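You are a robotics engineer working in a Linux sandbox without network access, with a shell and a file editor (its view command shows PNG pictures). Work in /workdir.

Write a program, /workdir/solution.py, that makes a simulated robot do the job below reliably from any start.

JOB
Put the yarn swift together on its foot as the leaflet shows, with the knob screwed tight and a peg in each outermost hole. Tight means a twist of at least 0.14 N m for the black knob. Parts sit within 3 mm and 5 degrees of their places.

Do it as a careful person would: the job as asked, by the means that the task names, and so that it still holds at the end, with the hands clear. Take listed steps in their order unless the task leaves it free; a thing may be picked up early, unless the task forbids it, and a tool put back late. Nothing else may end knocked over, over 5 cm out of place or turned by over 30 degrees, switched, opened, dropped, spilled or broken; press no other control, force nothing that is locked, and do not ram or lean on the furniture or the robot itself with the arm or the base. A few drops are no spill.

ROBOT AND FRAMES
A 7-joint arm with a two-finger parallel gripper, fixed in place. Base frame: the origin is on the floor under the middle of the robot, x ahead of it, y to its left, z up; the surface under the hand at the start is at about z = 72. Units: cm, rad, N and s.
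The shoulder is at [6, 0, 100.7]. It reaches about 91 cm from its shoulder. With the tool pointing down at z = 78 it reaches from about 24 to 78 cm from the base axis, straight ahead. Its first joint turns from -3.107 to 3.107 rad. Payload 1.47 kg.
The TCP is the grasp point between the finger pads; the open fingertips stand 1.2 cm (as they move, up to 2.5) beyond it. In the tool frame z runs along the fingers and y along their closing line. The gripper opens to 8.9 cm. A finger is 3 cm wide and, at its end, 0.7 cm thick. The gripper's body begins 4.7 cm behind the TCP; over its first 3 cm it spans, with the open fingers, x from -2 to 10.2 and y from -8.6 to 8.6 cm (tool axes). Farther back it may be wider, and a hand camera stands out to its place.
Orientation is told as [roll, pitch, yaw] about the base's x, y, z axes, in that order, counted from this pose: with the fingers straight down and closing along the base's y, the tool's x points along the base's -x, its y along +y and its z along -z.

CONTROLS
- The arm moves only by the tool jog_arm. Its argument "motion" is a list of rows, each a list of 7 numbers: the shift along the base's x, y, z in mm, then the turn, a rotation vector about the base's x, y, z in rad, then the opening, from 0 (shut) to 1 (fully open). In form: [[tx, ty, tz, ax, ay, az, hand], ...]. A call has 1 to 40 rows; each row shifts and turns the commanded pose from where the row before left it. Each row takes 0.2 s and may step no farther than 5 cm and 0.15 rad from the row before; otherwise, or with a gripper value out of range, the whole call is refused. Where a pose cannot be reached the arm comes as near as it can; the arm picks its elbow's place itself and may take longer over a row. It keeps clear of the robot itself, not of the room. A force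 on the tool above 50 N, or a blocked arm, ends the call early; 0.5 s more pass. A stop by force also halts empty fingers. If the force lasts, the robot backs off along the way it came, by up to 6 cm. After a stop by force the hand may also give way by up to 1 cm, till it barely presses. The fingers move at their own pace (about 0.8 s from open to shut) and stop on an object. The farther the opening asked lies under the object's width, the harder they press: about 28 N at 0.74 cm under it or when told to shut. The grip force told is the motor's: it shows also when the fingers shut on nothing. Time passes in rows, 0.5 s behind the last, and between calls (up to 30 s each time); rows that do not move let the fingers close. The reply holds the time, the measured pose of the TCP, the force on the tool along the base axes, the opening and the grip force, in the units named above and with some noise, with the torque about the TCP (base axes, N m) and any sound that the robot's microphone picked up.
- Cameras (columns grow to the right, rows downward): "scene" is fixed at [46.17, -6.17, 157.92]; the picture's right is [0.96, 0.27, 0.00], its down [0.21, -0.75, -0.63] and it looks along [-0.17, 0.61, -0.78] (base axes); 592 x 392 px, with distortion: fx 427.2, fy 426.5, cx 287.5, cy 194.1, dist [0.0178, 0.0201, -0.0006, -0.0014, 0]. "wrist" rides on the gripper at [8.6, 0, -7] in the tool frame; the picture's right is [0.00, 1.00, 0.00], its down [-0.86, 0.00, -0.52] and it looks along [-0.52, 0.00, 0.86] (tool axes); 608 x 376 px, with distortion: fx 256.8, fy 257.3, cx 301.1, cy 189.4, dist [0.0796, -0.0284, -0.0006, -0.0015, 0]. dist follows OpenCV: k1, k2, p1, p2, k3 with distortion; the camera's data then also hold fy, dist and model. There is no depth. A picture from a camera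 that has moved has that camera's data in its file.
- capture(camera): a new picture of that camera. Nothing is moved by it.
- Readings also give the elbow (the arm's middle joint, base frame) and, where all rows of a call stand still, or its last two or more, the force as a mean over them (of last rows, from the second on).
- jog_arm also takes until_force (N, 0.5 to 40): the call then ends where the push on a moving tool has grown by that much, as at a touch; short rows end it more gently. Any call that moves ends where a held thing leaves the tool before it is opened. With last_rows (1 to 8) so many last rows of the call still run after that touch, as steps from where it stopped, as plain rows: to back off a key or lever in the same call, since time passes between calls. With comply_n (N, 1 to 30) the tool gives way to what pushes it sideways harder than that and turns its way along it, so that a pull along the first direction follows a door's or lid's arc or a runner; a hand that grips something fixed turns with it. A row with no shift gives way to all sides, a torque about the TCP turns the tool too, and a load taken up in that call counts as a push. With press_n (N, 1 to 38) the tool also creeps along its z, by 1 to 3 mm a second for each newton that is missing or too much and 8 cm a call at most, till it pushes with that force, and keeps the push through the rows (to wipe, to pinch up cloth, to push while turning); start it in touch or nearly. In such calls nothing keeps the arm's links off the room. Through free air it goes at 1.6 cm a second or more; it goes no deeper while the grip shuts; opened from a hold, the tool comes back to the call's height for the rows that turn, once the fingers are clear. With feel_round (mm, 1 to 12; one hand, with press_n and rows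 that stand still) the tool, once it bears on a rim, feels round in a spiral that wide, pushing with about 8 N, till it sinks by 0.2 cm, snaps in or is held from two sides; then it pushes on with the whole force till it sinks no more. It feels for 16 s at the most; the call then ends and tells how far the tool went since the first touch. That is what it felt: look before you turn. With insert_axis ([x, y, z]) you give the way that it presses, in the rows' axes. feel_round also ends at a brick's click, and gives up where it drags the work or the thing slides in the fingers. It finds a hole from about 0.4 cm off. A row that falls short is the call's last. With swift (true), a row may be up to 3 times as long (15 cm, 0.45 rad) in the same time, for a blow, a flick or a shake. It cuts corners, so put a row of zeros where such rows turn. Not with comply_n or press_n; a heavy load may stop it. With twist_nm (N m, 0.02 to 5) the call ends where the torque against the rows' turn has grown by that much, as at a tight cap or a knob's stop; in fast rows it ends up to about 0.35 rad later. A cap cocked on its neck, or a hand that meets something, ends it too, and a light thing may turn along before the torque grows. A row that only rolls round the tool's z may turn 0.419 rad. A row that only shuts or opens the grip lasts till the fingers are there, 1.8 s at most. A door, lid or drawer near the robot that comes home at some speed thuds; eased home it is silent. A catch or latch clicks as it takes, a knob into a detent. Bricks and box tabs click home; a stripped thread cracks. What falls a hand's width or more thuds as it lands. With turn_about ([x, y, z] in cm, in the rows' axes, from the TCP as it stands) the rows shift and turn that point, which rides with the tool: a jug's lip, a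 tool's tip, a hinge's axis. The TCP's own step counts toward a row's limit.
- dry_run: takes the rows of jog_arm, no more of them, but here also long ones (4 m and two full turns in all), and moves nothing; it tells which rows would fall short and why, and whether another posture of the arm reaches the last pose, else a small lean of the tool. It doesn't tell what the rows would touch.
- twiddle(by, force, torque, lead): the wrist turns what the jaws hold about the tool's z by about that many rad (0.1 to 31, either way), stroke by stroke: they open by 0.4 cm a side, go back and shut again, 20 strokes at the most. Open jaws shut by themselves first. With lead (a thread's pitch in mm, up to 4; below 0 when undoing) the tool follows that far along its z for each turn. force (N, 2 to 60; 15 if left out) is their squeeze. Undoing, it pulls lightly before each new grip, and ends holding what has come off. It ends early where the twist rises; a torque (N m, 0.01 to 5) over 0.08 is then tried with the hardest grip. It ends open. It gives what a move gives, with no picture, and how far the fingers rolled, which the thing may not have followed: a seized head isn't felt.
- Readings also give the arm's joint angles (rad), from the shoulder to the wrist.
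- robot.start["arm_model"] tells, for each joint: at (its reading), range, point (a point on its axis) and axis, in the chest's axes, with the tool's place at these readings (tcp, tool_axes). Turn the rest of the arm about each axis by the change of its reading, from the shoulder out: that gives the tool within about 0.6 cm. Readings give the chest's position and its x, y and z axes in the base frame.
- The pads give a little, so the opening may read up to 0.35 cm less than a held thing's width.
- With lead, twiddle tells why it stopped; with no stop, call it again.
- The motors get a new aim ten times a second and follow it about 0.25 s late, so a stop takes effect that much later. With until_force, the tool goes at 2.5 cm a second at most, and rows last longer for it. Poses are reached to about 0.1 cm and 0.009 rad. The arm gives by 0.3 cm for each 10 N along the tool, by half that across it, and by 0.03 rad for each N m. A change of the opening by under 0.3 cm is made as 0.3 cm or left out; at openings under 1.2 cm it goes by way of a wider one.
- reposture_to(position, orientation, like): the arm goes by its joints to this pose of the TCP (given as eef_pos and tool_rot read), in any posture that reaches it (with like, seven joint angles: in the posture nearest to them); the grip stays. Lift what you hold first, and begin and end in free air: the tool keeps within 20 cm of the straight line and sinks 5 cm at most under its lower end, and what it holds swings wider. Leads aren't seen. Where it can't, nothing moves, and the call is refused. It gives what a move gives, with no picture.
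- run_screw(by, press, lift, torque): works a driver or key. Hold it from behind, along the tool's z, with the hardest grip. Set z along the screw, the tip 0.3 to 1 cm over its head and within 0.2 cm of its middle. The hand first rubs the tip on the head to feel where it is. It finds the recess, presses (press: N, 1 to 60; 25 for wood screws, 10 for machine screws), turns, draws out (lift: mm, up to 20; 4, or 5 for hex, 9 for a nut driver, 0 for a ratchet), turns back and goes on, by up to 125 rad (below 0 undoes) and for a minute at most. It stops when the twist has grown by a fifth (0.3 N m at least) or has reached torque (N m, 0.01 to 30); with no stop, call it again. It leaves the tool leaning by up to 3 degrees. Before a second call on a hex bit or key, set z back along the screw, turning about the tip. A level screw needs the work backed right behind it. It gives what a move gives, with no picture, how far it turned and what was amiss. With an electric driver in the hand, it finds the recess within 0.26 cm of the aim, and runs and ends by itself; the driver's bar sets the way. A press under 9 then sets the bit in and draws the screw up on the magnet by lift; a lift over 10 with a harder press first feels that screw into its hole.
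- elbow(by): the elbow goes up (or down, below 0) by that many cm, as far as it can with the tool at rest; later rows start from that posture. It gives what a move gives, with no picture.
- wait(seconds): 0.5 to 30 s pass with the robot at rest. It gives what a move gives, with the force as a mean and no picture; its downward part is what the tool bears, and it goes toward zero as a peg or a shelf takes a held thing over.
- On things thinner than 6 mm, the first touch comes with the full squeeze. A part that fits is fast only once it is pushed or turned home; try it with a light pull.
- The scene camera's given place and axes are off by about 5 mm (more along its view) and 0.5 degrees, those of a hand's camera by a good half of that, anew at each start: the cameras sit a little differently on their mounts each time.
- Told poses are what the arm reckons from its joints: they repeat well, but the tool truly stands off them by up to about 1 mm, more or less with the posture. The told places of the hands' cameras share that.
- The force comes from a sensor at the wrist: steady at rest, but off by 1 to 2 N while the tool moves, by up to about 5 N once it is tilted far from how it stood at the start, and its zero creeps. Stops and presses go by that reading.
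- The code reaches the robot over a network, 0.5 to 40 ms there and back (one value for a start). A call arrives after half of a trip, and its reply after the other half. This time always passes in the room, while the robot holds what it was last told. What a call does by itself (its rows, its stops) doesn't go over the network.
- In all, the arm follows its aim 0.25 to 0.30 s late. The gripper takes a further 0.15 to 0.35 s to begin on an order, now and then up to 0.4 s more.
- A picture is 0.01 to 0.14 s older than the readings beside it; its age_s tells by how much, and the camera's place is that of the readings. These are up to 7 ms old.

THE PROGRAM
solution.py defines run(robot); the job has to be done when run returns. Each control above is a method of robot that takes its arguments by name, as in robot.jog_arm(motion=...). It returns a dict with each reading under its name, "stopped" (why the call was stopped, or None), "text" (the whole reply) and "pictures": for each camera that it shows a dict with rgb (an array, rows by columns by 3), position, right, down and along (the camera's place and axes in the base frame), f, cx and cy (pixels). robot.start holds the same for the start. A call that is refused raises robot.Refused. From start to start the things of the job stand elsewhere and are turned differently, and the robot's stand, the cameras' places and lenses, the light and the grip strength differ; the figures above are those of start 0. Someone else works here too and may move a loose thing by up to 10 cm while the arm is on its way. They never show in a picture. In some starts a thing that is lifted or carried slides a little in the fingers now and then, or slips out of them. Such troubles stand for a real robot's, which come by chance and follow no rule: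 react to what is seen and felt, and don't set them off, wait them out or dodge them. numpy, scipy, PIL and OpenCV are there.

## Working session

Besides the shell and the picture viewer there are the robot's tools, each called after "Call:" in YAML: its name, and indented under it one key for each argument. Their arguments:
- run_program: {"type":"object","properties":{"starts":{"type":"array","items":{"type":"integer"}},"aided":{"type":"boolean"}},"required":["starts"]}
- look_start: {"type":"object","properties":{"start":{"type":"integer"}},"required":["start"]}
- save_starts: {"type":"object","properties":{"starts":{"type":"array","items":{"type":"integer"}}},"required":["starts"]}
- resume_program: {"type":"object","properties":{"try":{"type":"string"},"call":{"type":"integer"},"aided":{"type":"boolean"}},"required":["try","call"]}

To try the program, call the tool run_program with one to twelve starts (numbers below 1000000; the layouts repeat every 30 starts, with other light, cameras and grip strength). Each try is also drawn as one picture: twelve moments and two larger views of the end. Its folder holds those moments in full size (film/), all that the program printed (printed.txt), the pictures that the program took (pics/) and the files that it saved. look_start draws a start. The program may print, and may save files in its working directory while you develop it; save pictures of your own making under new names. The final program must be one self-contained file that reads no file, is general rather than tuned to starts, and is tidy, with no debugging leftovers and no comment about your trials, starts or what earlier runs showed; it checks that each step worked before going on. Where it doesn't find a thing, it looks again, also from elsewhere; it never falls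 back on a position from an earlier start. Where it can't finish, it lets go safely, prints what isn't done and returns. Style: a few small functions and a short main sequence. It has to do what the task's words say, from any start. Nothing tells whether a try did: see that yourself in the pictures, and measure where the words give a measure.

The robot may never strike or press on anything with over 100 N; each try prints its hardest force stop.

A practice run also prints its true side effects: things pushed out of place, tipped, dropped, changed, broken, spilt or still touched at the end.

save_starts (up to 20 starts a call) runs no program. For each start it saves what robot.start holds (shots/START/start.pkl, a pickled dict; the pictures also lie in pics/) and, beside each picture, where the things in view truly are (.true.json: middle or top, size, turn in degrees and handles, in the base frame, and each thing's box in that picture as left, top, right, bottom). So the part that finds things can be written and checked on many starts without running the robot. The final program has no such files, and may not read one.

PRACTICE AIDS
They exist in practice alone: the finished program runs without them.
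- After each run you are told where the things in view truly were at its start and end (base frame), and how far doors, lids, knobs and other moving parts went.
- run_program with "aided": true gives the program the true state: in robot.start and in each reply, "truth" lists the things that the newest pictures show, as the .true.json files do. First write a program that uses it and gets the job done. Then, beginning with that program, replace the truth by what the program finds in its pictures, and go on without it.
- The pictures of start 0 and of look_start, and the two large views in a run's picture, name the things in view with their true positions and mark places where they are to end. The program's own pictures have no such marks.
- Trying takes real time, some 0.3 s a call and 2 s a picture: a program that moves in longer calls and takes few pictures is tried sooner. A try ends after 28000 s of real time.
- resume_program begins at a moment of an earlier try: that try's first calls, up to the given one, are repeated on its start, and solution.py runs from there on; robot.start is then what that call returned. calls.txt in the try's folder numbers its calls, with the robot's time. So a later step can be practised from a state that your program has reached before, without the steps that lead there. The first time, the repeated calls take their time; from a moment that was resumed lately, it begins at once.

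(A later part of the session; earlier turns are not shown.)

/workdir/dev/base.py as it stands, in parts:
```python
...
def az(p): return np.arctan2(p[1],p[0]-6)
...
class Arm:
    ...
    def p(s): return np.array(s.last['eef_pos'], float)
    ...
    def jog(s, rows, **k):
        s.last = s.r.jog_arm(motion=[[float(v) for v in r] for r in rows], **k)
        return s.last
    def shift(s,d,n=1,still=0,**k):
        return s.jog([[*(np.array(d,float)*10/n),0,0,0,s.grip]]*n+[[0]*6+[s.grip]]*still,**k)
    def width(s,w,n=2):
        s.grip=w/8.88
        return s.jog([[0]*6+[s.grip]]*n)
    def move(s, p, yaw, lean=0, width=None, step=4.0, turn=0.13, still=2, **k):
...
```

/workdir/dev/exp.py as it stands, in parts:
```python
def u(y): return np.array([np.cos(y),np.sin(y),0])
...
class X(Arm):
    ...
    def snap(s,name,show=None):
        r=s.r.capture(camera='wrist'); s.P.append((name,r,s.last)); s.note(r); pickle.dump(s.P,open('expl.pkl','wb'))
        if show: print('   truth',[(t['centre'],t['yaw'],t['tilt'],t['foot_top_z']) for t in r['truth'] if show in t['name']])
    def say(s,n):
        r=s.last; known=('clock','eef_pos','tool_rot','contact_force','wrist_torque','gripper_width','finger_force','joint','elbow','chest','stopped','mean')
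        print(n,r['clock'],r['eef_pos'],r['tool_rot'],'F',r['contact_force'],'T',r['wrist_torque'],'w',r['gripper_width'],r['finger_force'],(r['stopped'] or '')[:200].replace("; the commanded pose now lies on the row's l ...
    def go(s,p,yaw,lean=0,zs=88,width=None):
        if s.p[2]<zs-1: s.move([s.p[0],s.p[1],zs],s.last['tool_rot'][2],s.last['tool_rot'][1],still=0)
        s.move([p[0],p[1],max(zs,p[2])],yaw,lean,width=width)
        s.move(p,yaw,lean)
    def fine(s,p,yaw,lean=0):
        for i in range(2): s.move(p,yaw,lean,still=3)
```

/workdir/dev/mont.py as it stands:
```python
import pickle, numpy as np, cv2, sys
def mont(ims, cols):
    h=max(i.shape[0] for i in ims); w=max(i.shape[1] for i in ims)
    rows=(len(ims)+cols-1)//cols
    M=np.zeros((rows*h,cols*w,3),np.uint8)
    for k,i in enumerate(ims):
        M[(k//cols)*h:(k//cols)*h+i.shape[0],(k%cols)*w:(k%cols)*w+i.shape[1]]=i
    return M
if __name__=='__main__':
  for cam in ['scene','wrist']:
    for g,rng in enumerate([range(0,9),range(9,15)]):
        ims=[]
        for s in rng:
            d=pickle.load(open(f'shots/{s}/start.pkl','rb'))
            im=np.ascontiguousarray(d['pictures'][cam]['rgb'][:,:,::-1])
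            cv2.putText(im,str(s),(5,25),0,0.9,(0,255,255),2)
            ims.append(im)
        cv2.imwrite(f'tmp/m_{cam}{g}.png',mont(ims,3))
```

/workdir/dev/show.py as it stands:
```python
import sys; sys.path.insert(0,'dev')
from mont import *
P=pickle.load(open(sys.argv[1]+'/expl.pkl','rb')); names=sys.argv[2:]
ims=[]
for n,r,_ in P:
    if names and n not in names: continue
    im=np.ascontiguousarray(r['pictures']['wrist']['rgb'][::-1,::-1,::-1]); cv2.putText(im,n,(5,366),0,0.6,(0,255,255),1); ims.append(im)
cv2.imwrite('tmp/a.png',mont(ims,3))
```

View /workdir/tmp/a.png

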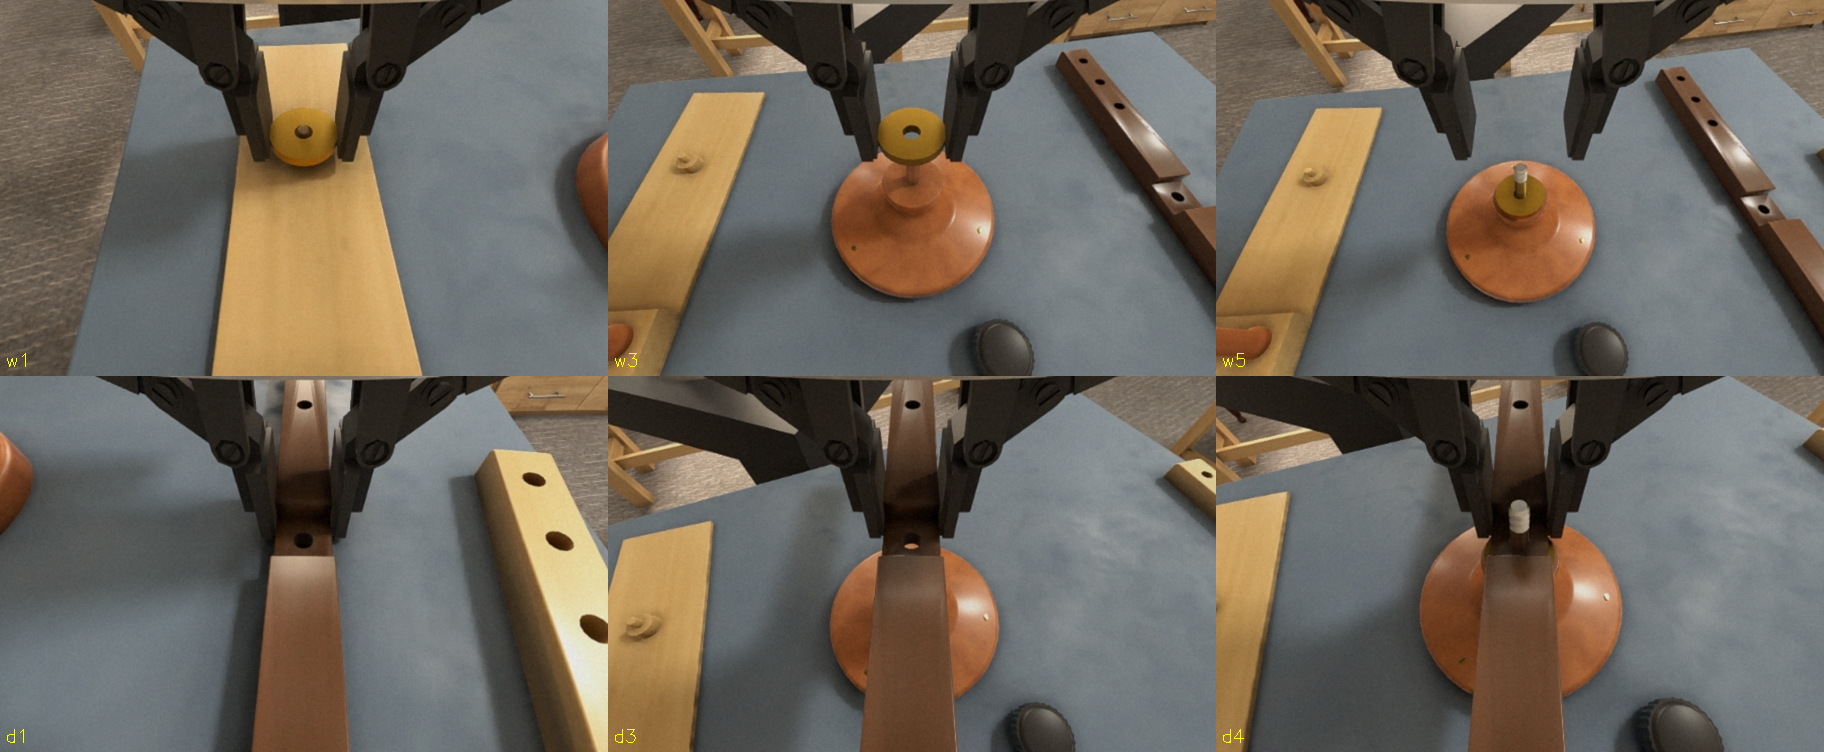

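View /workdir/runs/009_start9/film.png

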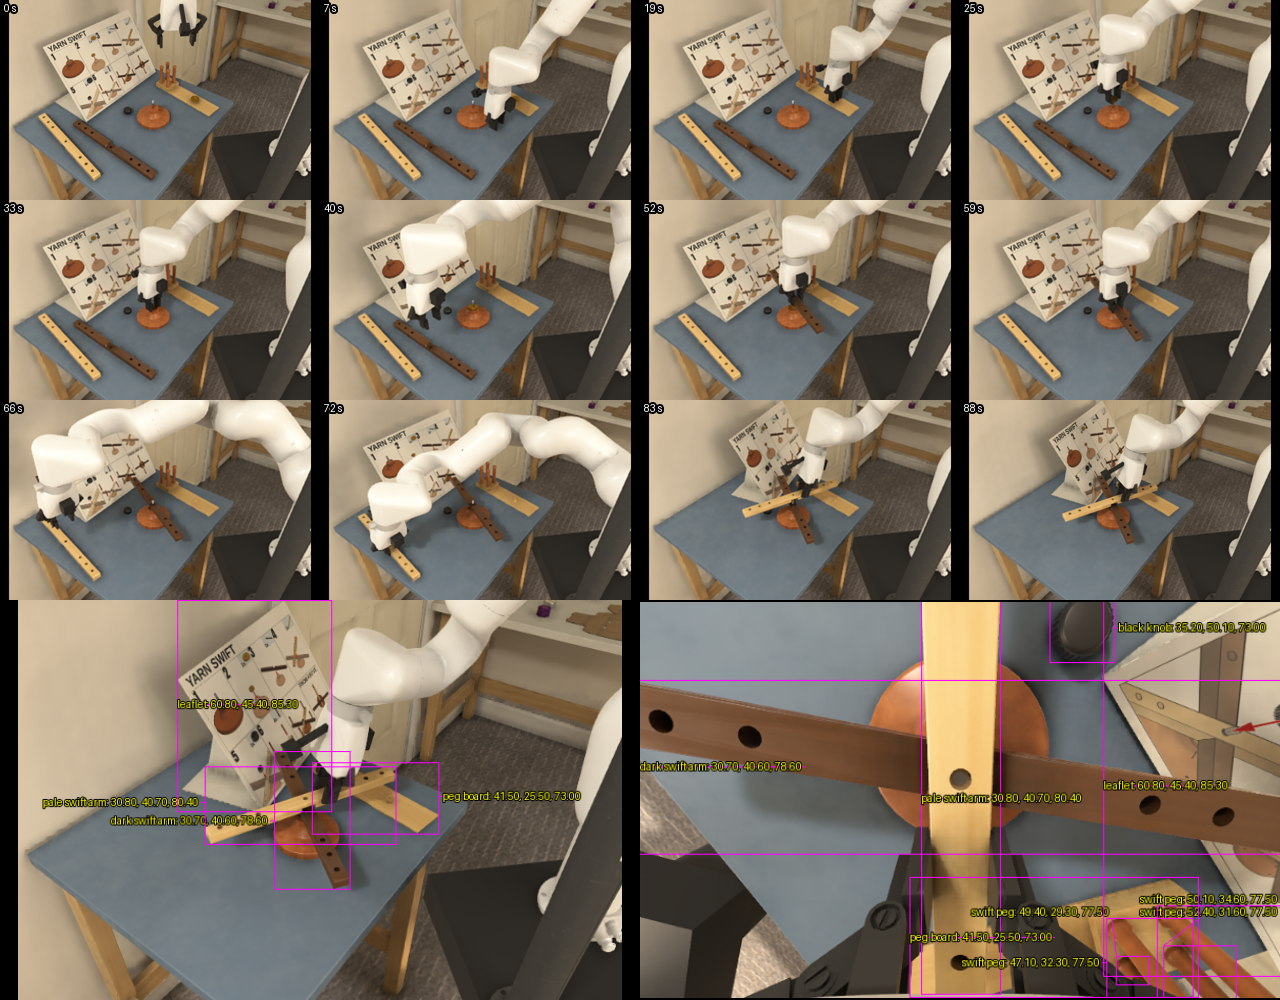

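```bash
cd /workdir; python3 - <<'E'
import pickle
for n,r,l in pickle.load(open('runs/009_start9/expl.pkl','rb')):
    print(n,l['clock'],[(t['name'][:5],t['centre'],t['yaw']) for t in r['truth'] if t['name'] in('leaflet','dark swift arm')])
E
tail -22 runs/009_start9/calls.txt | tr '\n' ';'; ls runs/009_start9/film
```

```text
d5 62.3 [('dark ', [30.8, 40.6, 78.6], -70.0), ('leafl', [53.2, 57.3, 85.3], -46.0)]
p1 71.9 [('dark ', [30.8, 40.6, 78.6], -70.0), ('leafl', [53.2, 57.3, 85.3], -46.0)]
p2 73.5 [('dark ', [30.8, 40.6, 78.6], -70.0), ('leafl', [53.2, 57.3, 85.3], -46.0)]
p3 84.6 [('dark ', [30.7, 40.6, 78.6], -80.0), ('leafl', [60.8, 45.4, 85.3], -32.0)]
p4 87.7 [('dark ', [30.7, 40.6, 78.6], -80.0), ('leafl', [60.8, 45.4, 85.3], -32.0)]
43 59.1 s capture;44 60.7 s jog_arm;45 62.3 s jog_arm;46 62.3 s capture;47 63.1 s jog_arm;48 65.6 s jog_arm;49 67.2 s jog_arm;50 68.8 s jog_arm;51 70.1 s jog_arm;52 71.9 s jog_arm;53 71.9 s capture;54 73.5 s jog_arm;55 73.5 s capture;56 75.0 s jog_arm;57 77.6 s jog_arm;58 80.8 s jog_arm;59 81.9 s jog_arm;60 83.3 s jog_arm;61 84.6 s jog_arm;62 84.6 s capture;63 87.7 s jog_arm;64 87.7 s capture;00_0s.png
01_7s.png
02_19s.png
03_25s.png
04_33s.png
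05_40s.png
06_52s.png
07_59s.png
08_66s.png
09_72s.png
10_83s.png
11_88s.png
```

```bash
cd /workdir
cat dev/base.py dev/cam.py dev/exp.py > solution.py; cat >> solution.py <<'E'
def run(robot):
    a=X(robot); a.grip=0; a.shift([0,0,0]); F=np.array([30.73,40.64,0])
    yd=np.radians(35); off=3.8; L=0.25
    zt=72.3+2.49*np.cos(L)+1.0*np.sin(L)
    a.move(np.r_[a.p[:2],86],yd-np.pi,L); a.move(a.p-12*u(np.radians(44)),yd-np.pi,L)
    yn=np.radians(110); G=F-(off+0.6)*u(yn); a.go(G+(zt+9.5)*Z,yn-np.pi,L,zs=86); a.fine(G+(zt+9.5)*Z,yn-np.pi,L); a.snap('p3','pale'); a.say('over')
    a.shift([0,0,-5],25,until_force=4); a.say('down'); a.snap('p4','arm')
    a.width(4.2,3); a.shift([0,0,6],3,2); a.snap('p5','arm')
    K=np.array([35.2,50.1,0]); y=az(K)-np.pi
    a.go(K+82*Z,y,width=4.6); a.snap('k0'); a.fine(K+75.1*Z,y); a.say('at'); a.width(0,3); a.say('grip knob'); a.snap('k1','knob')
    a.shift([0,0,2],3,2); a.say('lift'); a.snap('k2','knob')
    y=az(F)-np.pi
    a.go(F+84.6*Z,y); a.fine(F+84.6*Z,y); a.snap('k3','knob'); a.say('over')
    a.shift([0,0,-2],10,until_force=4); a.say('down'); a.snap('k4','knob')
E
```

```text
(no output)
```

Call:
resume_program:
  try: "runs/009_start9"
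  call: 54
  aided: true

```text
start 9: the program ran to its end; ended at 110 s after 30 calls; force stops 0; side effects: sw knob is still touched; picture: runs/010_start9/film.png
truly, at the start (base frame, cm): brass washer middle [37.9, 22.7, 73.4], turned -52.0 degrees; dark swift arm middle [17.9, 56.6, 72.9], turned -46.0 degrees; pale swift arm middle [21.8, 71.6, 72.9], turned 125.0 degrees; swift peg middle [52.4, 31.6, 77.5], turned -52.0 degrees; swift peg middle [50.1, 34.6, 77.5], turned -52.0 degrees; swift peg middle [49.4, 29.3, 77.5], turned -52.0 degrees; swift peg middle [47.1, 32.3, 77.5], turned -52.0 degrees; black knob middle [35.2, 50.1, 73.0], turned 72.0 degrees; peg board middle [41.5, 25.5, 73.0], turned -52.0 degrees; leaflet middle [53.2, 57.3, 85.3], turned -46.0 degrees
truly, at the end (base frame, cm): dark swift arm middle [30.8, 40.7, 78.6], turned -70.0 degrees; pale swift arm middle [30.8, 40.6, 78.6], turned -160.0 degrees; swift peg middle [52.4, 31.6, 77.5], turned -52.0 degrees; swift peg middle [50.1, 34.6, 77.5], turned -52.0 degrees; swift peg middle [49.4, 29.3, 77.5], turned -52.0 degrees; swift peg middle [47.1, 32.3, 77.5], turned -52.0 degrees; black knob middle [30.8, 40.7, 81.3], turned 71.0 degrees; peg board middle [41.5, 25.5, 73.0], turned -52.0 degrees; leaflet middle [53.2, 57.3, 85.3], turned -46.0 degrees
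   truth [([30.7, 40.6, 82.4], -160.0, 0, [81.5, 83.3])]
over 84.6 [32.21, 36.5, 84.5] [-0.003, 0.251, -1.225] F [0.0, -0.2, -1.0] T [-0.02, 0.0, 0.0] w 2.59 27.6  
down 88.5 [32.3, 36.5, 81.55] [-0.001, 0.251, -1.225] F [-0.4, -0.4, 0.4] T [0.04, -0.03, 0.01] w 2.59 28.7 stopped in row 17: the force on the tool changed by as much as was asked 
   truth [([30.8, 40.6, 78.6], -70.0, 0, [77.7, 79.5]), ([30.8, 40.6, 79.5], -160.0, 0, [78.6, 80.4])]
   truth [([30.8, 40.7, 78.6], -70.0, 0, [77.7, 79.5]), ([30.8, 40.6, 78.6], -160.0, 0, [77.7, 79.5])]
at 98.3 [35.17, 50.14, 75.08] [0.0, -0.004, -2.099] F [-0.3, 0.2, -0.1] T [-0.03, -0.05, 0.0] w 4.64 0.0  
grip knob 100.1 [35.16, 50.14, 75.09] [0.0, -0.004, -2.099] F [-0.4, 0.3, 0.1] T [-0.04, -0.06, 0.0] w 3.04 28.0  
   truth [([35.2, 50.1, 73.0], 72.0, 0, [72.0, 74.0])]
lift 101.7 [35.19, 50.13, 77.08] [0.0, -0.004, -2.099] F [0.0, 0.2, -0.3] T [-0.03, 0.0, -0.01] w 3.04 27.9  
   truth [([35.2, 50.1, 75.0], 72.0, 0, [74.0, 76.0])]
   truth [([30.8, 40.6, 82.5], 71.0, 0, [81.5, 83.6])]
over 108.4 [30.79, 40.65, 84.63] [0.003, 0.004, -2.119] F [-0.4, 0.2, -0.3] T [-0.03, -0.06, 0.01] w 3.04 28.4  
down 110.5 [30.76, 40.66, 83.46] [0.002, 0.004, -2.119] F [-0.5, 0.3, 0.2] T [0.01, -0.04, 0.02] w 3.04 28.0 stopped in row 8: the force on the tool changed by as much as was asked 
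   truth [([30.8, 40.7, 81.3], 71.0, 0, [80.3, 82.4])]
```

```bash
cd /workdir; cat dev/base.py dev/cam.py dev/exp.py > solution.py; cat >> solution.py <<'E'
def run(robot):
    a=X(robot); a.grip=0; a.shift([0,0,0]); F=np.array([30.73,40.64,0])
    for i in range(4):
        a.last=robot.twiddle(by=15,force=15,torque=0.22,lead=1.25); a.say('tw'); print('   ',a.last['joint angles'],[k for k in a.last if k not in robot.start]); a.snap(f't{i}','knob'); print('   ',[(t['yaw']) for t in a.P[-1][1]['truth'] if 'arm' in t['name']])
E
```

```text
(no output)
```

Call:
resume_program:
  try: "runs/010_start9"
  call: 84
  aided: true

```text
start 9: the program ran to its end; ended at 291 s after 9 calls; force stops 0; side effects: none; picture: runs/011_start9/film.png
truly, at the start (base frame, cm): brass washer middle [37.9, 22.7, 73.4], turned -52.0 degrees; dark swift arm middle [17.9, 56.6, 72.9], turned -46.0 degrees; pale swift arm middle [21.8, 71.6, 72.9], turned 125.0 degrees; swift peg middle [52.4, 31.6, 77.5], turned -52.0 degrees; swift peg middle [50.1, 34.6, 77.5], turned -52.0 degrees; swift peg middle [49.4, 29.3, 77.5], turned -52.0 degrees; swift peg middle [47.1, 32.3, 77.5], turned -52.0 degrees; black knob middle [35.2, 50.1, 73.0], turned 72.0 degrees; peg board middle [41.5, 25.5, 73.0], turned -52.0 degrees; leaflet middle [53.2, 57.3, 85.3], turned -46.0 degrees
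truly, at the end (base frame, cm): dark swift arm middle [30.8, 40.7, 78.6], turned -70.0 degrees; pale swift arm middle [30.8, 40.6, 78.6], turned -160.0 degrees; swift peg middle [52.4, 31.6, 77.5], turned -52.0 degrees; swift peg middle [49.4, 29.3, 77.5], turned -52.0 degrees; swift peg middle [47.1, 32.3, 77.5], turned -52.0 degrees; black knob middle [30.8, 40.7, 80.6], turned 73.0 degrees; peg board middle [41.5, 25.5, 73.0], turned -52.0 degrees; leaflet middle [53.2, 57.3, 85.3], turned -46.0 degrees
tw 165.7 [30.77, 40.6, 83.09] [0.01, 0.007, 1.737] F [-0.3, 0.3, -0.2] T [-0.04, -0.05, 0.01] w 4.56 0.0  ['fingers rolled: 14.992', 'strokes: 6']
    [0.848, 0.225, 0.176, 2.185, -0.052, 0.745, 2.466] ['mean force', 'fingers rolled', 'strokes']
   truth [([30.8, 40.7, 81.1], -66.0, 0, [80.1, 82.1])]
    [-70.0, -160.0]
tw 230.1 [30.8, 40.62, 82.91] [0.002, -0.005, 2.442] F [-0.2, 0.3, -0.4] T [-0.04, -0.02, -0.01] w 4.56 0.1  ['fingers rolled: 14.992', 'strokes: 6']
    [0.77, 0.229, 0.257, 2.197, -0.077, 0.724, 1.777] ['mean force', 'fingers rolled', 'strokes']
   truth [([30.8, 40.7, 80.8], 155.0, 0, [79.8, 81.8])]
    [-70.0, -160.0]
tw 279.1 [30.74, 40.65, 82.79] [-0.009, 0.005, -2.218] F [-0.3, 0.3, -0.1] T [-0.05, -0.05, 0.0] w 4.64 0.0 the twist at the wrist rose to the torque asked for ['fingers rolled: 7.365', 'strokes: 5']
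    [0.567, 0.246, 0.461, 2.203, -0.154, 0.719, 0.209] ['mean force', 'fingers rolled', 'strokes']
   truth [([30.8, 40.7, 80.6], 78.0, 0, [79.6, 81.6])]
    [-70.0, -160.0]
tw 291.5 [30.75, 40.65, 82.81] [-0.007, 0.005, -2.286] F [-0.4, 0.3, -0.2] T [-0.03, -0.06, -0.01] w 4.72 0.0 the twist at the wrist rose to the torque asked for ['fingers rolled: 0.017', 'strokes: 2']
    [0.578, 0.244, 0.45, 2.203, -0.152, 0.719, 0.278] ['mean force', 'fingers rolled', 'strokes']
   truth [([30.8, 40.7, 80.6], 73.0, 0, [79.6, 81.6])]
    [-70.0, -160.0]
```

```bash
cd /workdir; cat dev/base.py dev/cam.py dev/exp.py > solution.py; cat >> solution.py <<'E'
def run(robot):
    a=X(robot); a.grip=4.6/8.88; a.shift([0,0,0]); a.width(0,4); a.say('g')
    for i in range(30):
        a.jog([[0,0,0,0,0,-0.02 if i<12 else -0.06,0]]+[[0]*7]*3); r=a.last
        if i%2==0 or len(r['text'].split('\n'))>14: print(i,r['tool_rot'][2],r['wrist_torque'][2],[l for l in r['text'].split('\n') if 'sound' in l or 'heard' in l or 'stop' in l],end=' | ')
    a.say('e'); a.snap('t','knob'); print([(t['yaw']) for t in a.P[-1][1]['truth'] if 'arm' in t['name']])
E
```

```text
(no output)
```

Call:
resume_program:
  try: "runs/011_start9"
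  call: 91
  aided: true

```text
start 9: the program ran to its end; ended at 323 s after 33 calls; force stops 0; side effects: sw knob is still touched; picture: runs/012_start9/film.png
truly, at the start (base frame, cm): brass washer middle [37.9, 22.7, 73.4], turned -52.0 degrees; dark swift arm middle [17.9, 56.6, 72.9], turned -46.0 degrees; pale swift arm middle [21.8, 71.6, 72.9], turned 125.0 degrees; swift peg middle [52.4, 31.6, 77.5], turned -52.0 degrees; swift peg middle [50.1, 34.6, 77.5], turned -52.0 degrees; swift peg middle [49.4, 29.3, 77.5], turned -52.0 degrees; swift peg middle [47.1, 32.3, 77.5], turned -52.0 degrees; black knob middle [35.2, 50.1, 73.0], turned 72.0 degrees; peg board middle [41.5, 25.5, 73.0], turned -52.0 degrees; leaflet middle [53.2, 57.3, 85.3], turned -46.0 degrees
truly, at the end (base frame, cm): dark swift arm middle [30.8, 40.7, 78.6], turned -70.0 degrees; pale swift arm middle [30.8, 40.6, 78.6], turned -160.0 degrees; swift peg middle [52.4, 31.6, 77.5], turned -52.0 degrees; swift peg middle [49.4, 29.3, 77.5], turned -52.0 degrees; swift peg middle [47.1, 32.3, 77.5], turned -52.0 degrees; black knob middle [30.8, 40.7, 80.6], turned 71.0 degrees; peg board middle [41.5, 25.5, 73.0], turned -52.0 degrees; leaflet middle [53.2, 57.3, 85.3], turned -46.0 degrees
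g 281.8 [30.76, 40.66, 82.81] [-0.007, 0.005, -2.218] F [-0.1, 0.1, 0.1] T [-0.05, -0.05, 0.0] w 3.12 27.8  
0 -2.229 0.24 [] | 2 -2.271 0.23 [] | 4 -2.309 0.23 [] | 6 -2.342 0.41 [] | 8 -2.386 0.38 [] | 10 -2.424 0.31 [] | 12 -2.508 0.25 [] | 14 -2.634 0.13 [] | 16 -2.742 0.52 [] | 18 -2.864 0.38 [] | 20 -2.985 0.3 [] | 22 -3.112 0.19 [] | 24 3.054 0.37 [] | 26 2.937 0.41 [] | 28 2.814 0.34 [] | e 322.6 [30.75, 40.64, 82.78] [-0.009, 0.005, 2.754] F [-0.7, 0.3, -0.1] T [-0.04, -0.03, 0.27] w 3.12 27.8  
   truth [([30.8, 40.7, 80.6], 71.0, 0, [79.6, 81.6])]
[-70.0, -160.0]
```

```bash
cd /workdir
cat dev/base.py dev/cam.py dev/exp.py > solution.py; cat >> solution.py <<'E'
def run(robot):
    a=X(robot); a.grip=4.6/8.88; a.shift([0,0,6],3,2); F=np.array([30.75,40.64,0])
    for k,(P,y,d,L) in enumerate([([47.1,32.3,0],38-180,200,0),([52.4,31.6,0],38-180,290,0.5)]):
        P=np.array(P); y=np.radians(y); z=82 if L==0 else 81
        a.go(P+88*Z,y,L,zs=95,width=2.9); a.snap(f'a{k}'); a.fine(P+z*Z,y,L); a.say('at'); a.width(0,3); a.say('grip'); a.snap(f'b{k}')
        a.shift([0,0,2.5],10,2,until_force=20); a.say('lift'); a.shift([0,0,8],3,2); a.snap(f'c{k}')
        H=F+16.2*u(np.radians(d)); y=az(H)-np.pi
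        a.go(H+(z+8)*Z,y,L,zs=94); a.fine(H+(z+8)*Z,y,L); a.snap(f'd{k}','peg'); a.say('over')
        a.shift([0,0,-3.5],17,until_force=4); a.say('down'); a.snap(f'e{k}','peg')
        a.shift([0,0,-1.5],15,until_force=15); a.say('down'); a.snap(f'f{k}','peg')
        a.width(3.2,3); a.shift([0,0,6],3,2); a.snap(f'g{k}','peg'); print([(t['yaw'],t['tilt']) for t in a.P[-1][1]['truth'] if 'arm' in t['name']])
E
```

```text
(no output)
```

Call:
resume_program:
  try: "runs/011_start9"
  call: 91
  aided: true

```text
start 9: the program ran to its end; ended at 346 s after 49 calls; force stops 0; side effects: sw peg3 on the floor; picture: runs/013_start9/film.png
truly, at the start (base frame, cm): brass washer middle [37.9, 22.7, 73.4], turned -52.0 degrees; dark swift arm middle [17.9, 56.6, 72.9], turned -46.0 degrees; pale swift arm middle [21.8, 71.6, 72.9], turned 125.0 degrees; swift peg middle [52.4, 31.6, 77.5], turned -52.0 degrees; swift peg middle [50.1, 34.6, 77.5], turned -52.0 degrees; swift peg middle [49.4, 29.3, 77.5], turned -52.0 degrees; swift peg middle [47.1, 32.3, 77.5], turned -52.0 degrees; black knob middle [35.2, 50.1, 73.0], turned 72.0 degrees; peg board middle [41.5, 25.5, 73.0], turned -52.0 degrees; leaflet middle [53.2, 57.3, 85.3], turned -46.0 degrees
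truly, at the end (base frame, cm): dark swift arm middle [30.7, 40.7, 78.6], turned -67.0 degrees; pale swift arm middle [30.7, 40.7, 78.6], turned -156.0 degrees; swift peg middle [21.3, 26.8, 72.9], turned 149.0 degrees; swift peg middle [50.1, 34.6, 77.5], turned -52.0 degrees; swift peg middle [49.4, 29.3, 77.5], turned -52.0 degrees; black knob middle [30.8, 40.7, 80.6], turned 78.0 degrees; peg board middle [41.5, 25.5, 73.0], turned -52.0 degrees; leaflet middle [53.2, 57.3, 85.3], turned -46.0 degrees
, 35.0, 82.1], -16.0, 0, [77.1, 87.1]), ([41.5, 25.5, 73.0], -52.0, 0, [72.0, 74.0])]
down 308.8 [15.39, 35.22, 86.41] [0.007, 0.007, -1.838] F [-2.2, -0.1, 5.8] T [-0.09, 0.04, 0.0] w 1.68 28.0 stopped in row 13: the force on the tool changed by as much as was asked 
   truth [([52.4, 31.6, 77.5], -52.0, 0, [72.5, 82.5]), ([49.4, 29.3, 77.5], -52.0, 0, [72.5, 82.5]), ([15.5, 35.2, 81.9], -16.0, 1, [76.9, 86.9]), ([41.5, 25.5, 73.0], -52.0, 0, [72.0, 74.0])]
   truth [([52.4, 31.6, 77.5], -52.0, 0, [72.5, 82.5]), ([49.4, 29.3, 77.5], -52.0, 0, [72.5, 82.5]), ([15.7, 33.2, 83.5], -112.0, 12, [78.4, 88.6]), ([41.5, 25.5, 73.0], -52.0, 0, [72.0, 74.0])]
[(-66.0, 0), (-157.0, 0)]
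at 321.3 [52.39, 31.58, 81.04] [0.002, 0.499, -2.476] F [-0.3, 0.1, -0.4] T [0.01, -0.06, -0.04] w 2.91 0.0  
grip 323.1 [52.41, 31.61, 80.99] [-0.005, 0.506, -2.48] F [-0.5, -0.2, -0.4] T [0.05, -0.08, -0.02] w 1.6 27.7  
lift 326.0 [52.39, 31.59, 83.46] [-0.005, 0.506, -2.48] F [-0.4, 0.0, -0.8] T [0.05, -0.07, -0.03] w 1.6 27.9  
   truth [([36.4, 25.3, 85.6], -50.0, 1, [80.6, 90.6]), ([50.1, 34.6, 77.5], -52.0, 0, [72.5, 82.5]), ([49.4, 29.3, 77.5], -52.0, 0, [72.5, 82.5]), ([15.7, 33.2, 83.5], -112.0, 12, [78.4, 88.6]), ([41.5, 25.5, 73.0], -52.0, 0, [72.0, 74.0])]
over 334.4 [36.34, 25.36, 89.0] [0.002, 0.499, -2.442] F [-0.4, -0.1, -0.7] T [0.04, -0.07, -0.03] w 1.6 27.5  
down 337.3 [36.45, 25.44, 87.16] [0.002, 0.499, -2.442] F [-0.5, 0.2, 1.3] T [0.05, -0.07, -0.03] w 1.6 28.2 stopped in row 12: the force on the tool changed by as much as was asked 
   truth [([36.5, 25.4, 83.7], -50.0, 1, [78.7, 88.7]), ([50.1, 34.6, 77.5], -52.0, 0, [72.5, 82.5]), ([49.4, 29.3, 77.5], -52.0, 0, [72.5, 82.5]), ([-0.5, 18.7, 23.6], -107.0, 60, [20.0, 27.2]), ([41.5, 25.5, 73.0], -52.0, 0, [72.0, 74.0])]
down 341.6 [36.65, 25.56, 86.93] [0.003, 0.518, -2.443] F [-0.5, -0.3, 6.1] T [-0.02, -0.06, -0.04] w 1.6 28.0 stopped in row 15: the force on the tool changed by as much as was asked ['heard: thud']
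   truth [([36.7, 25.5, 83.5], -50.0, 1, [78.5, 88.5]), ([50.1, 34.6, 77.5], -52.0, 0, [72.5, 82.5]), ([49.4, 29.3, 77.5], -52.0, 0, [72.5, 82.5]), ([2.9, 26.5, 0.9], 82.0, 90, [-0.3, 2.1]), ([41.5, 25.5, 73.0], -52.0, 0, [72.0, 74.0])]
   truth [([21.3, 26.8, 72.9], 149.0, 91, [71.7, 74.1]), ([50.1, 34.6, 77.5], -52.0, 0, [72.5, 82.5]), ([49.4, 29.3, 77.5], -52.0, 0, [72.5, 82.5]), ([2.9, 26.5, 0.9], 82.0, 90, [-0.3, 2.1]), ([41.5, 25.5, 73.0], -52.0, 0, [72.0, 74.0])]
[(-67.0, 0), (-156.0, 0)]
```

```bash
cd /workdir; head -9 runs/013_start9/printed.txt | cut -c1-260; python3 dev/show.py runs/013_start9 a0 d0 e0 d1 e1 f1
```

```text
at 287.8 [47.11, 32.31, 82.03] [0.004, 0.0, -2.473] F [-0.1, 0.3, -0.3] T [-0.05, -0.03, -0.01] w 2.91 0.0  
grip 289.6 [47.11, 32.31, 82.03] [0.004, 0.0, -2.473] F [-0.3, 0.4, -0.3] T [-0.05, -0.06, -0.01] w 1.63 27.6  
lift 292.6 [47.1, 32.31, 84.47] [0.004, 0.0, -2.473] F [0.0, 0.3, -0.3] T [-0.05, -0.01, -0.01] w 1.68 27.8  
   truth [([52.4, 31.6, 77.5], -52.0, 0, [72.5, 82.5]), ([49.4, 29.3, 77.5], -52.0, 0, [72.5, 82.5]), ([15.5, 35.1, 85.5], -15.0, 0, [80.5, 90.5]), ([41.5, 25.5, 73.0], -52.0, 0, [72.0, 74.0])]
over 301.4 [15.55, 35.13, 90.03] [0.0, 0.0, -1.832] F [-0.3, 0.2, -0.3] T [-0.04, -0.06, 0.01] w 1.63 27.8  
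down 305.6 [15.53, 35.1, 86.62] [0.007, 0.0, -1.841] F [-0.4, 0.1, 2.0] T [-0.04, -0.03, 0.0] w 1.63 27.5 stopped in row 17: the force on the tool changed by as much as was asked 
   truth [([52.4, 31.6, 77.5], -52.0, 0, [72.5, 82.5]), ([49.4, 29.3, 77.5], -52.0, 0, [72.5, 82.5]), ([15.5, 35.0, 82.1], -16.0, 0, [77.1, 87.1]), ([41.5, 25.5, 73.0], -52.0, 0, [72.0, 74.0])]
down 308.8 [15.39, 35.22, 86.41] [0.007, 0.007, -1.838] F [-2.2, -0.1, 5.8] T [-0.09, 0.04, 0.0] w 1.68 28.0 stopped in row 13: the force on the tool changed by as much as was asked 
   truth [([52.4, 31.6, 77.5], -52.0, 0, [72.5, 82.5]), ([49.4, 29.3, 77.5], -52.0, 0, [72.5, 82.5]), ([15.5, 35.2, 81.9], -16.0, 1, [76.9, 86.9]), ([41.5, 25.5, 73.0], -52.0, 0, [72.0, 74.0])]
```

View /workdir/tmp/a.png

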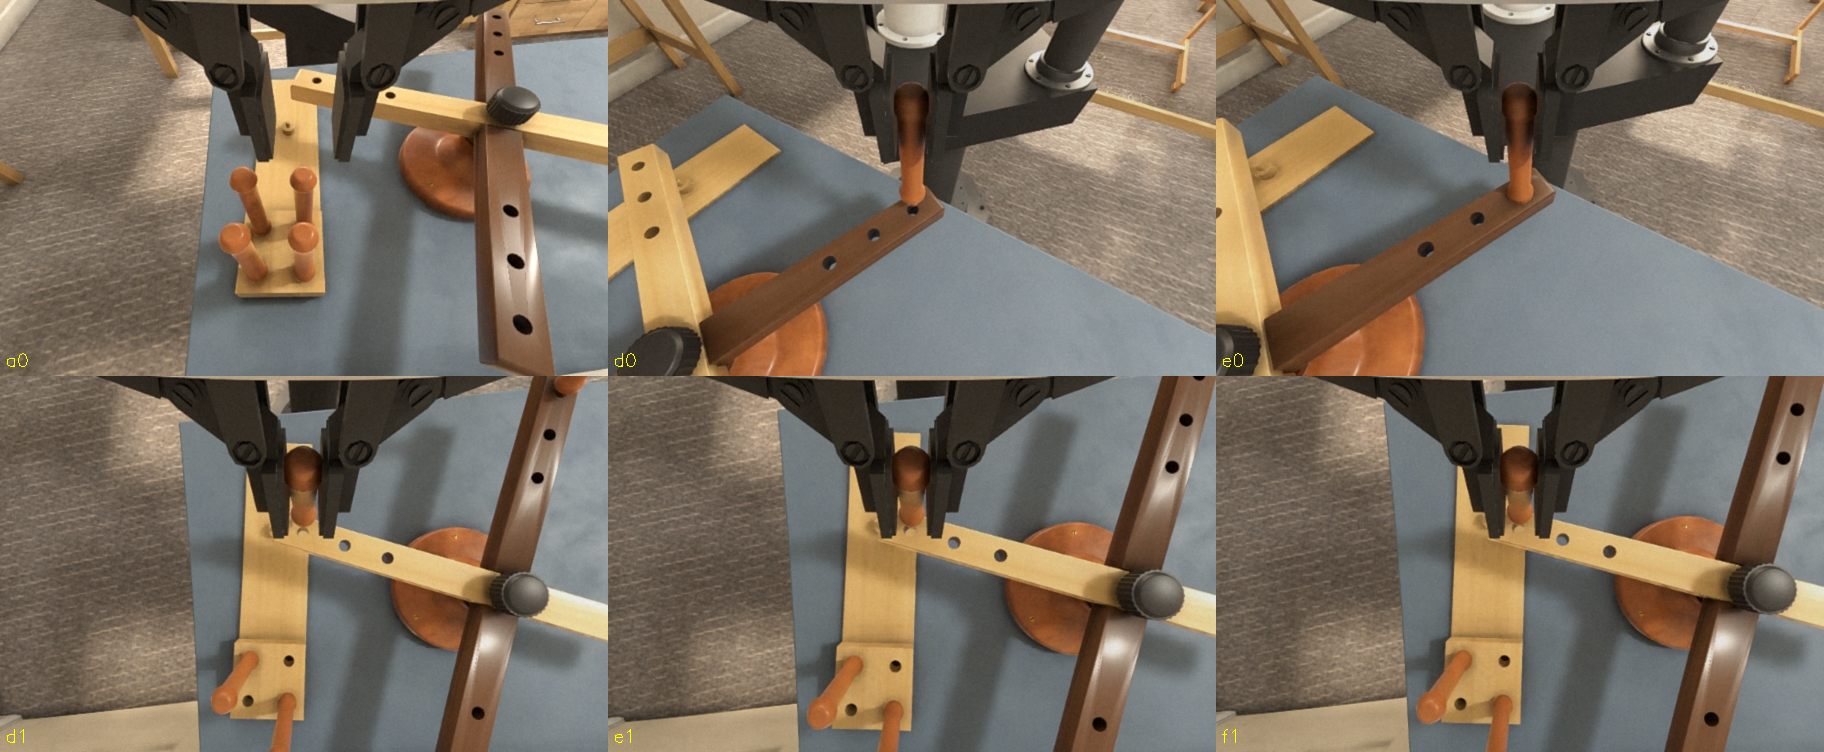

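```bash
cd /workdir; grep -n "301.4" runs/013_start9/calls.txt; cat dev/base.py dev/cam.py dev/exp.py > solution.py; cat >> solution.py <<'E'
def run(robot):
    a=X(robot); a.grip=0; a.shift([0,0,0]); F=np.array([30.75,40.64,0])
    def st(n):
        a.snap(n); tr=a.P[-1][1]['truth']; r=a.last
        print(n,r['eef_pos'],r['mean force'],r['wrist_torque'],[(t['name'][:4],t['centre'],t['yaw'],t['tilt'],t['foot_top_z']) for t in tr if t['name'][:4]=='dark' or (t['name']=='swift peg' and t['centre'][0]<30)],[l for l in r['text'].split('\n') if 'heard' in l])
    a.shift([0,0,-0.9],2,3); st('s')
    for i in range(12):
        a.shift([0,0,-0.3],2,3); st(f's{i}')
    for i in range(4):
        a.shift([0,0,0.7],2,3); st(f'u{i}')
E
```

```text
108:108 301.4 s jog_arm
109:109 301.4 s capture
```

Call:
resume_program:
  try: "runs/013_start9"
  call: 109
  aided: true

```text
start 9: the program ran to its end; ended at 329 s after 35 calls; force stops 0; side effects: sw peg3 is still touched; picture: runs/014_start9/film.png
truly, at the start (base frame, cm): brass washer middle [37.9, 22.7, 73.4], turned -52.0 degrees; dark swift arm middle [17.9, 56.6, 72.9], turned -46.0 degrees; pale swift arm middle [21.8, 71.6, 72.9], turned 125.0 degrees; swift peg middle [52.4, 31.6, 77.5], turned -52.0 degrees; swift peg middle [50.1, 34.6, 77.5], turned -52.0 degrees; swift peg middle [49.4, 29.3, 77.5], turned -52.0 degrees; swift peg middle [47.1, 32.3, 77.5], turned -52.0 degrees; black knob middle [35.2, 50.1, 73.0], turned 72.0 degrees; peg board middle [41.5, 25.5, 73.0], turned -52.0 degrees; leaflet middle [53.2, 57.3, 85.3], turned -46.0 degrees
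truly, at the end (base frame, cm): brass washer middle [30.8, 40.7, 77.5], turned -51.0 degrees; dark swift arm middle [30.8, 40.7, 78.6], turned -69.0 degrees; pale swift arm middle [30.8, 40.6, 78.6], turned -160.0 degrees; swift peg middle [52.4, 31.6, 77.5], turned -52.0 degrees; swift peg middle [50.1, 34.6, 77.5], turned -52.0 degrees; swift peg middle [15.6, 35.0, 83.8], turned -16.0 degrees; black knob middle [30.8, 40.7, 80.6], turned 78.0 degrees; peg board middle [41.5, 25.5, 73.0], turned -52.0 degrees; leaflet middle [53.2, 57.3, 85.3], turned -46.0 degrees
]
s2 [15.54, 35.03, 88.16] [-0.14, 0.4, -0.3] [-0.06, -0.03, -0.01] [('dark', [30.8, 40.7, 78.6], -70.0, 0, [77.7, 79.5]), ('swif', [15.5, 35.0, 83.6], -15.0, 0, [78.6, 88.7])] []
s3 [15.53, 35.04, 87.83] [-0.13, 0.47, -0.29] [-0.08, -0.02, 0.0] [('dark', [30.8, 40.7, 78.6], -70.0, 0, [77.7, 79.5]), ('swif', [15.5, 35.0, 83.3], -15.0, 0, [78.3, 88.3])] []
s4 [15.55, 35.09, 87.52] [-0.11, 0.32, -0.22] [-0.05, -0.02, -0.01] [('dark', [30.8, 40.7, 78.6], -70.0, 0, [77.7, 79.5]), ('swif', [15.6, 35.0, 83.0], -15.0, 0, [78.0, 88.0])] []
s5 [15.55, 35.07, 87.21] [-0.17, 0.19, -0.01] [0.0, -0.03, 0.0] [('dark', [30.7, 40.7, 78.6], -70.0, 1, [77.4, 79.9]), ('swif', [15.6, 35.0, 82.7], -15.0, 0, [77.7, 87.7])] []
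s6 [15.51, 35.06, 86.91] [-0.4, 0.21, 0.21] [-0.07, -0.04, -0.02] [('dark', [30.7, 40.6, 78.7], -70.0, 2, [77.0, 80.4]), ('swif', [15.6, 35.0, 82.4], -15.0, 0, [77.4, 87.4])] []
s7 [15.56, 35.11, 86.73] [-0.52, 0.18, 0.59] [-0.04, -0.03, -0.01] [('dark', [30.7, 40.6, 78.7], -70.0, 3, [76.7, 80.6]), ('swif', [15.5, 35.0, 82.2], -15.0, 0, [77.2, 87.2])] []
s8 [15.54, 35.13, 86.55] [-0.81, 0.1, 3.64] [-0.06, -0.01, -0.01] [('dark', [30.7, 40.7, 78.7], -70.0, 4, [76.5, 80.8]), ('swif', [15.5, 35.1, 82.0], -15.0, 0, [77.0, 87.0])] []
s9 [15.51, 35.17, 86.41] [-1.99, -0.4, 7.08] [-0.07, -0.08, 0.0] [('dark', [30.7, 40.7, 78.7], -70.0, 4, [76.4, 81.0]), ('swif', [15.5, 35.1, 81.9], -15.0, 0, [76.9, 86.9])] []
s10 [15.45, 35.24, 86.3] [-3.25, -0.89, 10.19] [-0.05, -0.08, -0.01] [('dark', [30.7, 40.7, 78.7], -70.0, 5, [76.2, 81.1]), ('swif', [15.5, 35.2, 81.8], -15.0, 1, [76.8, 86.8])] []
s11 [15.38, 35.29, 86.18] [-5.81, -1.6, 14.65] [-0.08, -0.02, -0.02] [('dark', [30.7, 40.7, 78.7], -70.0, 5, [76.1, 81.3]), ('swif', [15.4, 35.2, 81.7], -15.0, 1, [76.6, 86.7])] []
u0 [15.49, 35.17, 86.42] [-1.6, 0.14, 5.59] [-0.1, 0.01, -0.01] [('dark', [30.8, 40.7, 78.7], -70.0, 4, [76.4, 81.0]), ('swif', [15.5, 35.1, 81.9], -16.0, 1, [76.9, 86.9])] []
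u1 [15.5, 35.01, 86.85] [0.33, 0.45, -0.12] [-0.04, -0.04, -0.01] [('dark', [30.8, 40.7, 78.7], -69.0, 3, [76.9, 80.5]), ('swif', [15.5, 35.0, 82.3], -16.0, 1, [77.3, 87.3])] []
u2 [15.51, 35.03, 87.55] [-0.09, 0.33, -0.47] [-0.04, -0.05, -0.01] [('dark', [30.8, 40.7, 78.6], -69.0, 0, [77.7, 79.5]), ('swif', [15.5, 35.0, 83.0], -16.0, 1, [78.0, 88.1])] []
u3 [15.5, 35.12, 88.24] [-0.2, 0.31, -0.44] [-0.05, -0.04, -0.01] [('dark', [30.8, 40.7, 78.6], -69.0, 0, [77.7, 79.5]), ('swif', [15.6, 35.0, 83.8], -16.0, 1, [78.8, 88.8])] []
```

```bash
cd /workdir; head -7 runs/014_start9/printed.txt | cut -c1-260
```

```text
s [15.55, 35.07, 89.08] [-0.17, 0.31, -0.44] [-0.06, -0.04, -0.01] [('dark', [30.8, 40.7, 78.6], -70.0, 0, [77.7, 79.5]), ('swif', [15.5, 35.0, 84.6], -15.0, 0, [79.6, 89.6])] []
s0 [15.55, 35.09, 88.76] [-0.13, 0.23, -0.34] [-0.06, -0.03, 0.0] [('dark', [30.8, 40.7, 78.6], -70.0, 0, [77.7, 79.5]), ('swif', [15.6, 35.0, 84.2], -15.0, 0, [79.2, 89.3])] []
s1 [15.54, 35.11, 88.48] [-0.13, 0.38, -0.3] [-0.07, -0.01, -0.02] [('dark', [30.8, 40.7, 78.6], -70.0, 0, [77.7, 79.5]), ('swif', [15.6, 35.1, 84.0], -15.0, 0, [79.0, 89.0])] []
s2 [15.54, 35.03, 88.16] [-0.14, 0.4, -0.3] [-0.06, -0.03, -0.01] [('dark', [30.8, 40.7, 78.6], -70.0, 0, [77.7, 79.5]), ('swif', [15.5, 35.0, 83.6], -15.0, 0, [78.6, 88.7])] []
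s3 [15.53, 35.04, 87.83] [-0.13, 0.47, -0.29] [-0.08, -0.02, 0.0] [('dark', [30.8, 40.7, 78.6], -70.0, 0, [77.7, 79.5]), ('swif', [15.5, 35.0, 83.3], -15.0, 0, [78.3, 88.3])] []
s4 [15.55, 35.09, 87.52] [-0.11, 0.32, -0.22] [-0.05, -0.02, -0.01] [('dark', [30.8, 40.7, 78.6], -70.0, 0, [77.7, 79.5]), ('swif', [15.6, 35.0, 83.0], -15.0, 0, [78.0, 88.0])] []
s5 [15.55, 35.07, 87.21] [-0.17, 0.19, -0.01] [0.0, -0.03, 0.0] [('dark', [30.7, 40.7, 78.6], -70.0, 1, [77.4, 79.9]), ('swif', [15.6, 35.0, 82.7], -15.0, 0, [77.7, 87.7])] []
```

```bash
cd /workdir
tail -1 runs/013_start9/calls.txt; cat dev/base.py dev/cam.py dev/exp.py > solution.py; cat >> solution.py <<'E'
def run(robot):
    a=X(robot); a.shift([0,0,0])
    P=np.array([21.3,26.8,0])
    for k,y in enumerate([-1.0,-2.3,-3.6]):
        a.go(P+5*u(y)+84*Z,y,0,zs=92,width=8.8); a.snap(f'a{k}','peg')
E
```

```text
140 345.6 s capture
```

Call:
resume_program:
  try: "runs/013_start9"
  call: 140
  aided: true

```text
start 9: the program ran to its end; ended at 362 s after 12 calls; force stops 0; side effects: sw peg3 on the floor; picture: runs/015_start9/film.png
truly, at the start (base frame, cm): brass washer middle [37.9, 22.7, 73.4], turned -52.0 degrees; dark swift arm middle [17.9, 56.6, 72.9], turned -46.0 degrees; pale swift arm middle [21.8, 71.6, 72.9], turned 125.0 degrees; swift peg middle [52.4, 31.6, 77.5], turned -52.0 degrees; swift peg middle [50.1, 34.6, 77.5], turned -52.0 degrees; swift peg middle [49.4, 29.3, 77.5], turned -52.0 degrees; swift peg middle [47.1, 32.3, 77.5], turned -52.0 degrees; black knob middle [35.2, 50.1, 73.0], turned 72.0 degrees; peg board middle [41.5, 25.5, 73.0], turned -52.0 degrees; leaflet middle [53.2, 57.3, 85.3], turned -46.0 degrees
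truly, at the end (base frame, cm): brass washer middle [30.8, 40.7, 77.5], turned -51.0 degrees; dark swift arm middle [30.7, 40.7, 78.6], turned -67.0 degrees; pale swift arm middle [30.7, 40.7, 78.6], turned -156.0 degrees; swift peg middle [21.2, 26.8, 72.9], turned 149.0 degrees; swift peg middle [50.1, 34.6, 77.5], turned -52.0 degrees; swift peg middle [49.4, 29.3, 77.5], turned -52.0 degrees; black knob middle [30.8, 40.7, 80.6], turned 78.0 degrees; peg board middle [41.5, 25.5, 73.0], turned -52.0 degrees
   truth [([21.2, 26.8, 72.9], 149.0, 91, [71.7, 74.1]), ([50.1, 34.6, 77.5], -52.0, 0, [72.5, 82.5]), ([49.4, 29.3, 77.5], -52.0, 0, [72.5, 82.5]), ([2.9, 26.5, 0.9], 82.0, 90, [-0.3, 2.1]), ([41.5, 25.5, 73.0], -52.0, 0, [72.0, 74.0])]
   truth [([21.2, 26.8, 72.9], 149.0, 91, [71.7, 74.1]), ([50.1, 34.6, 77.5], -52.0, 0, [72.5, 82.5]), ([2.9, 26.5, 0.9], 82.0, 90, [-0.3, 2.1]), ([41.5, 25.5, 73.0], -52.0, 0, [72.0, 74.0])]
   truth [([21.2, 26.8, 72.9], 149.0, 91, [71.7, 74.1]), ([50.1, 34.6, 77.5], -52.0, 0, [72.5, 82.5]), ([2.9, 26.5, 0.9], 82.0, 90, [-0.3, 2.1]), ([41.5, 25.5, 73.0], -52.0, 0, [72.0, 74.0])]
```

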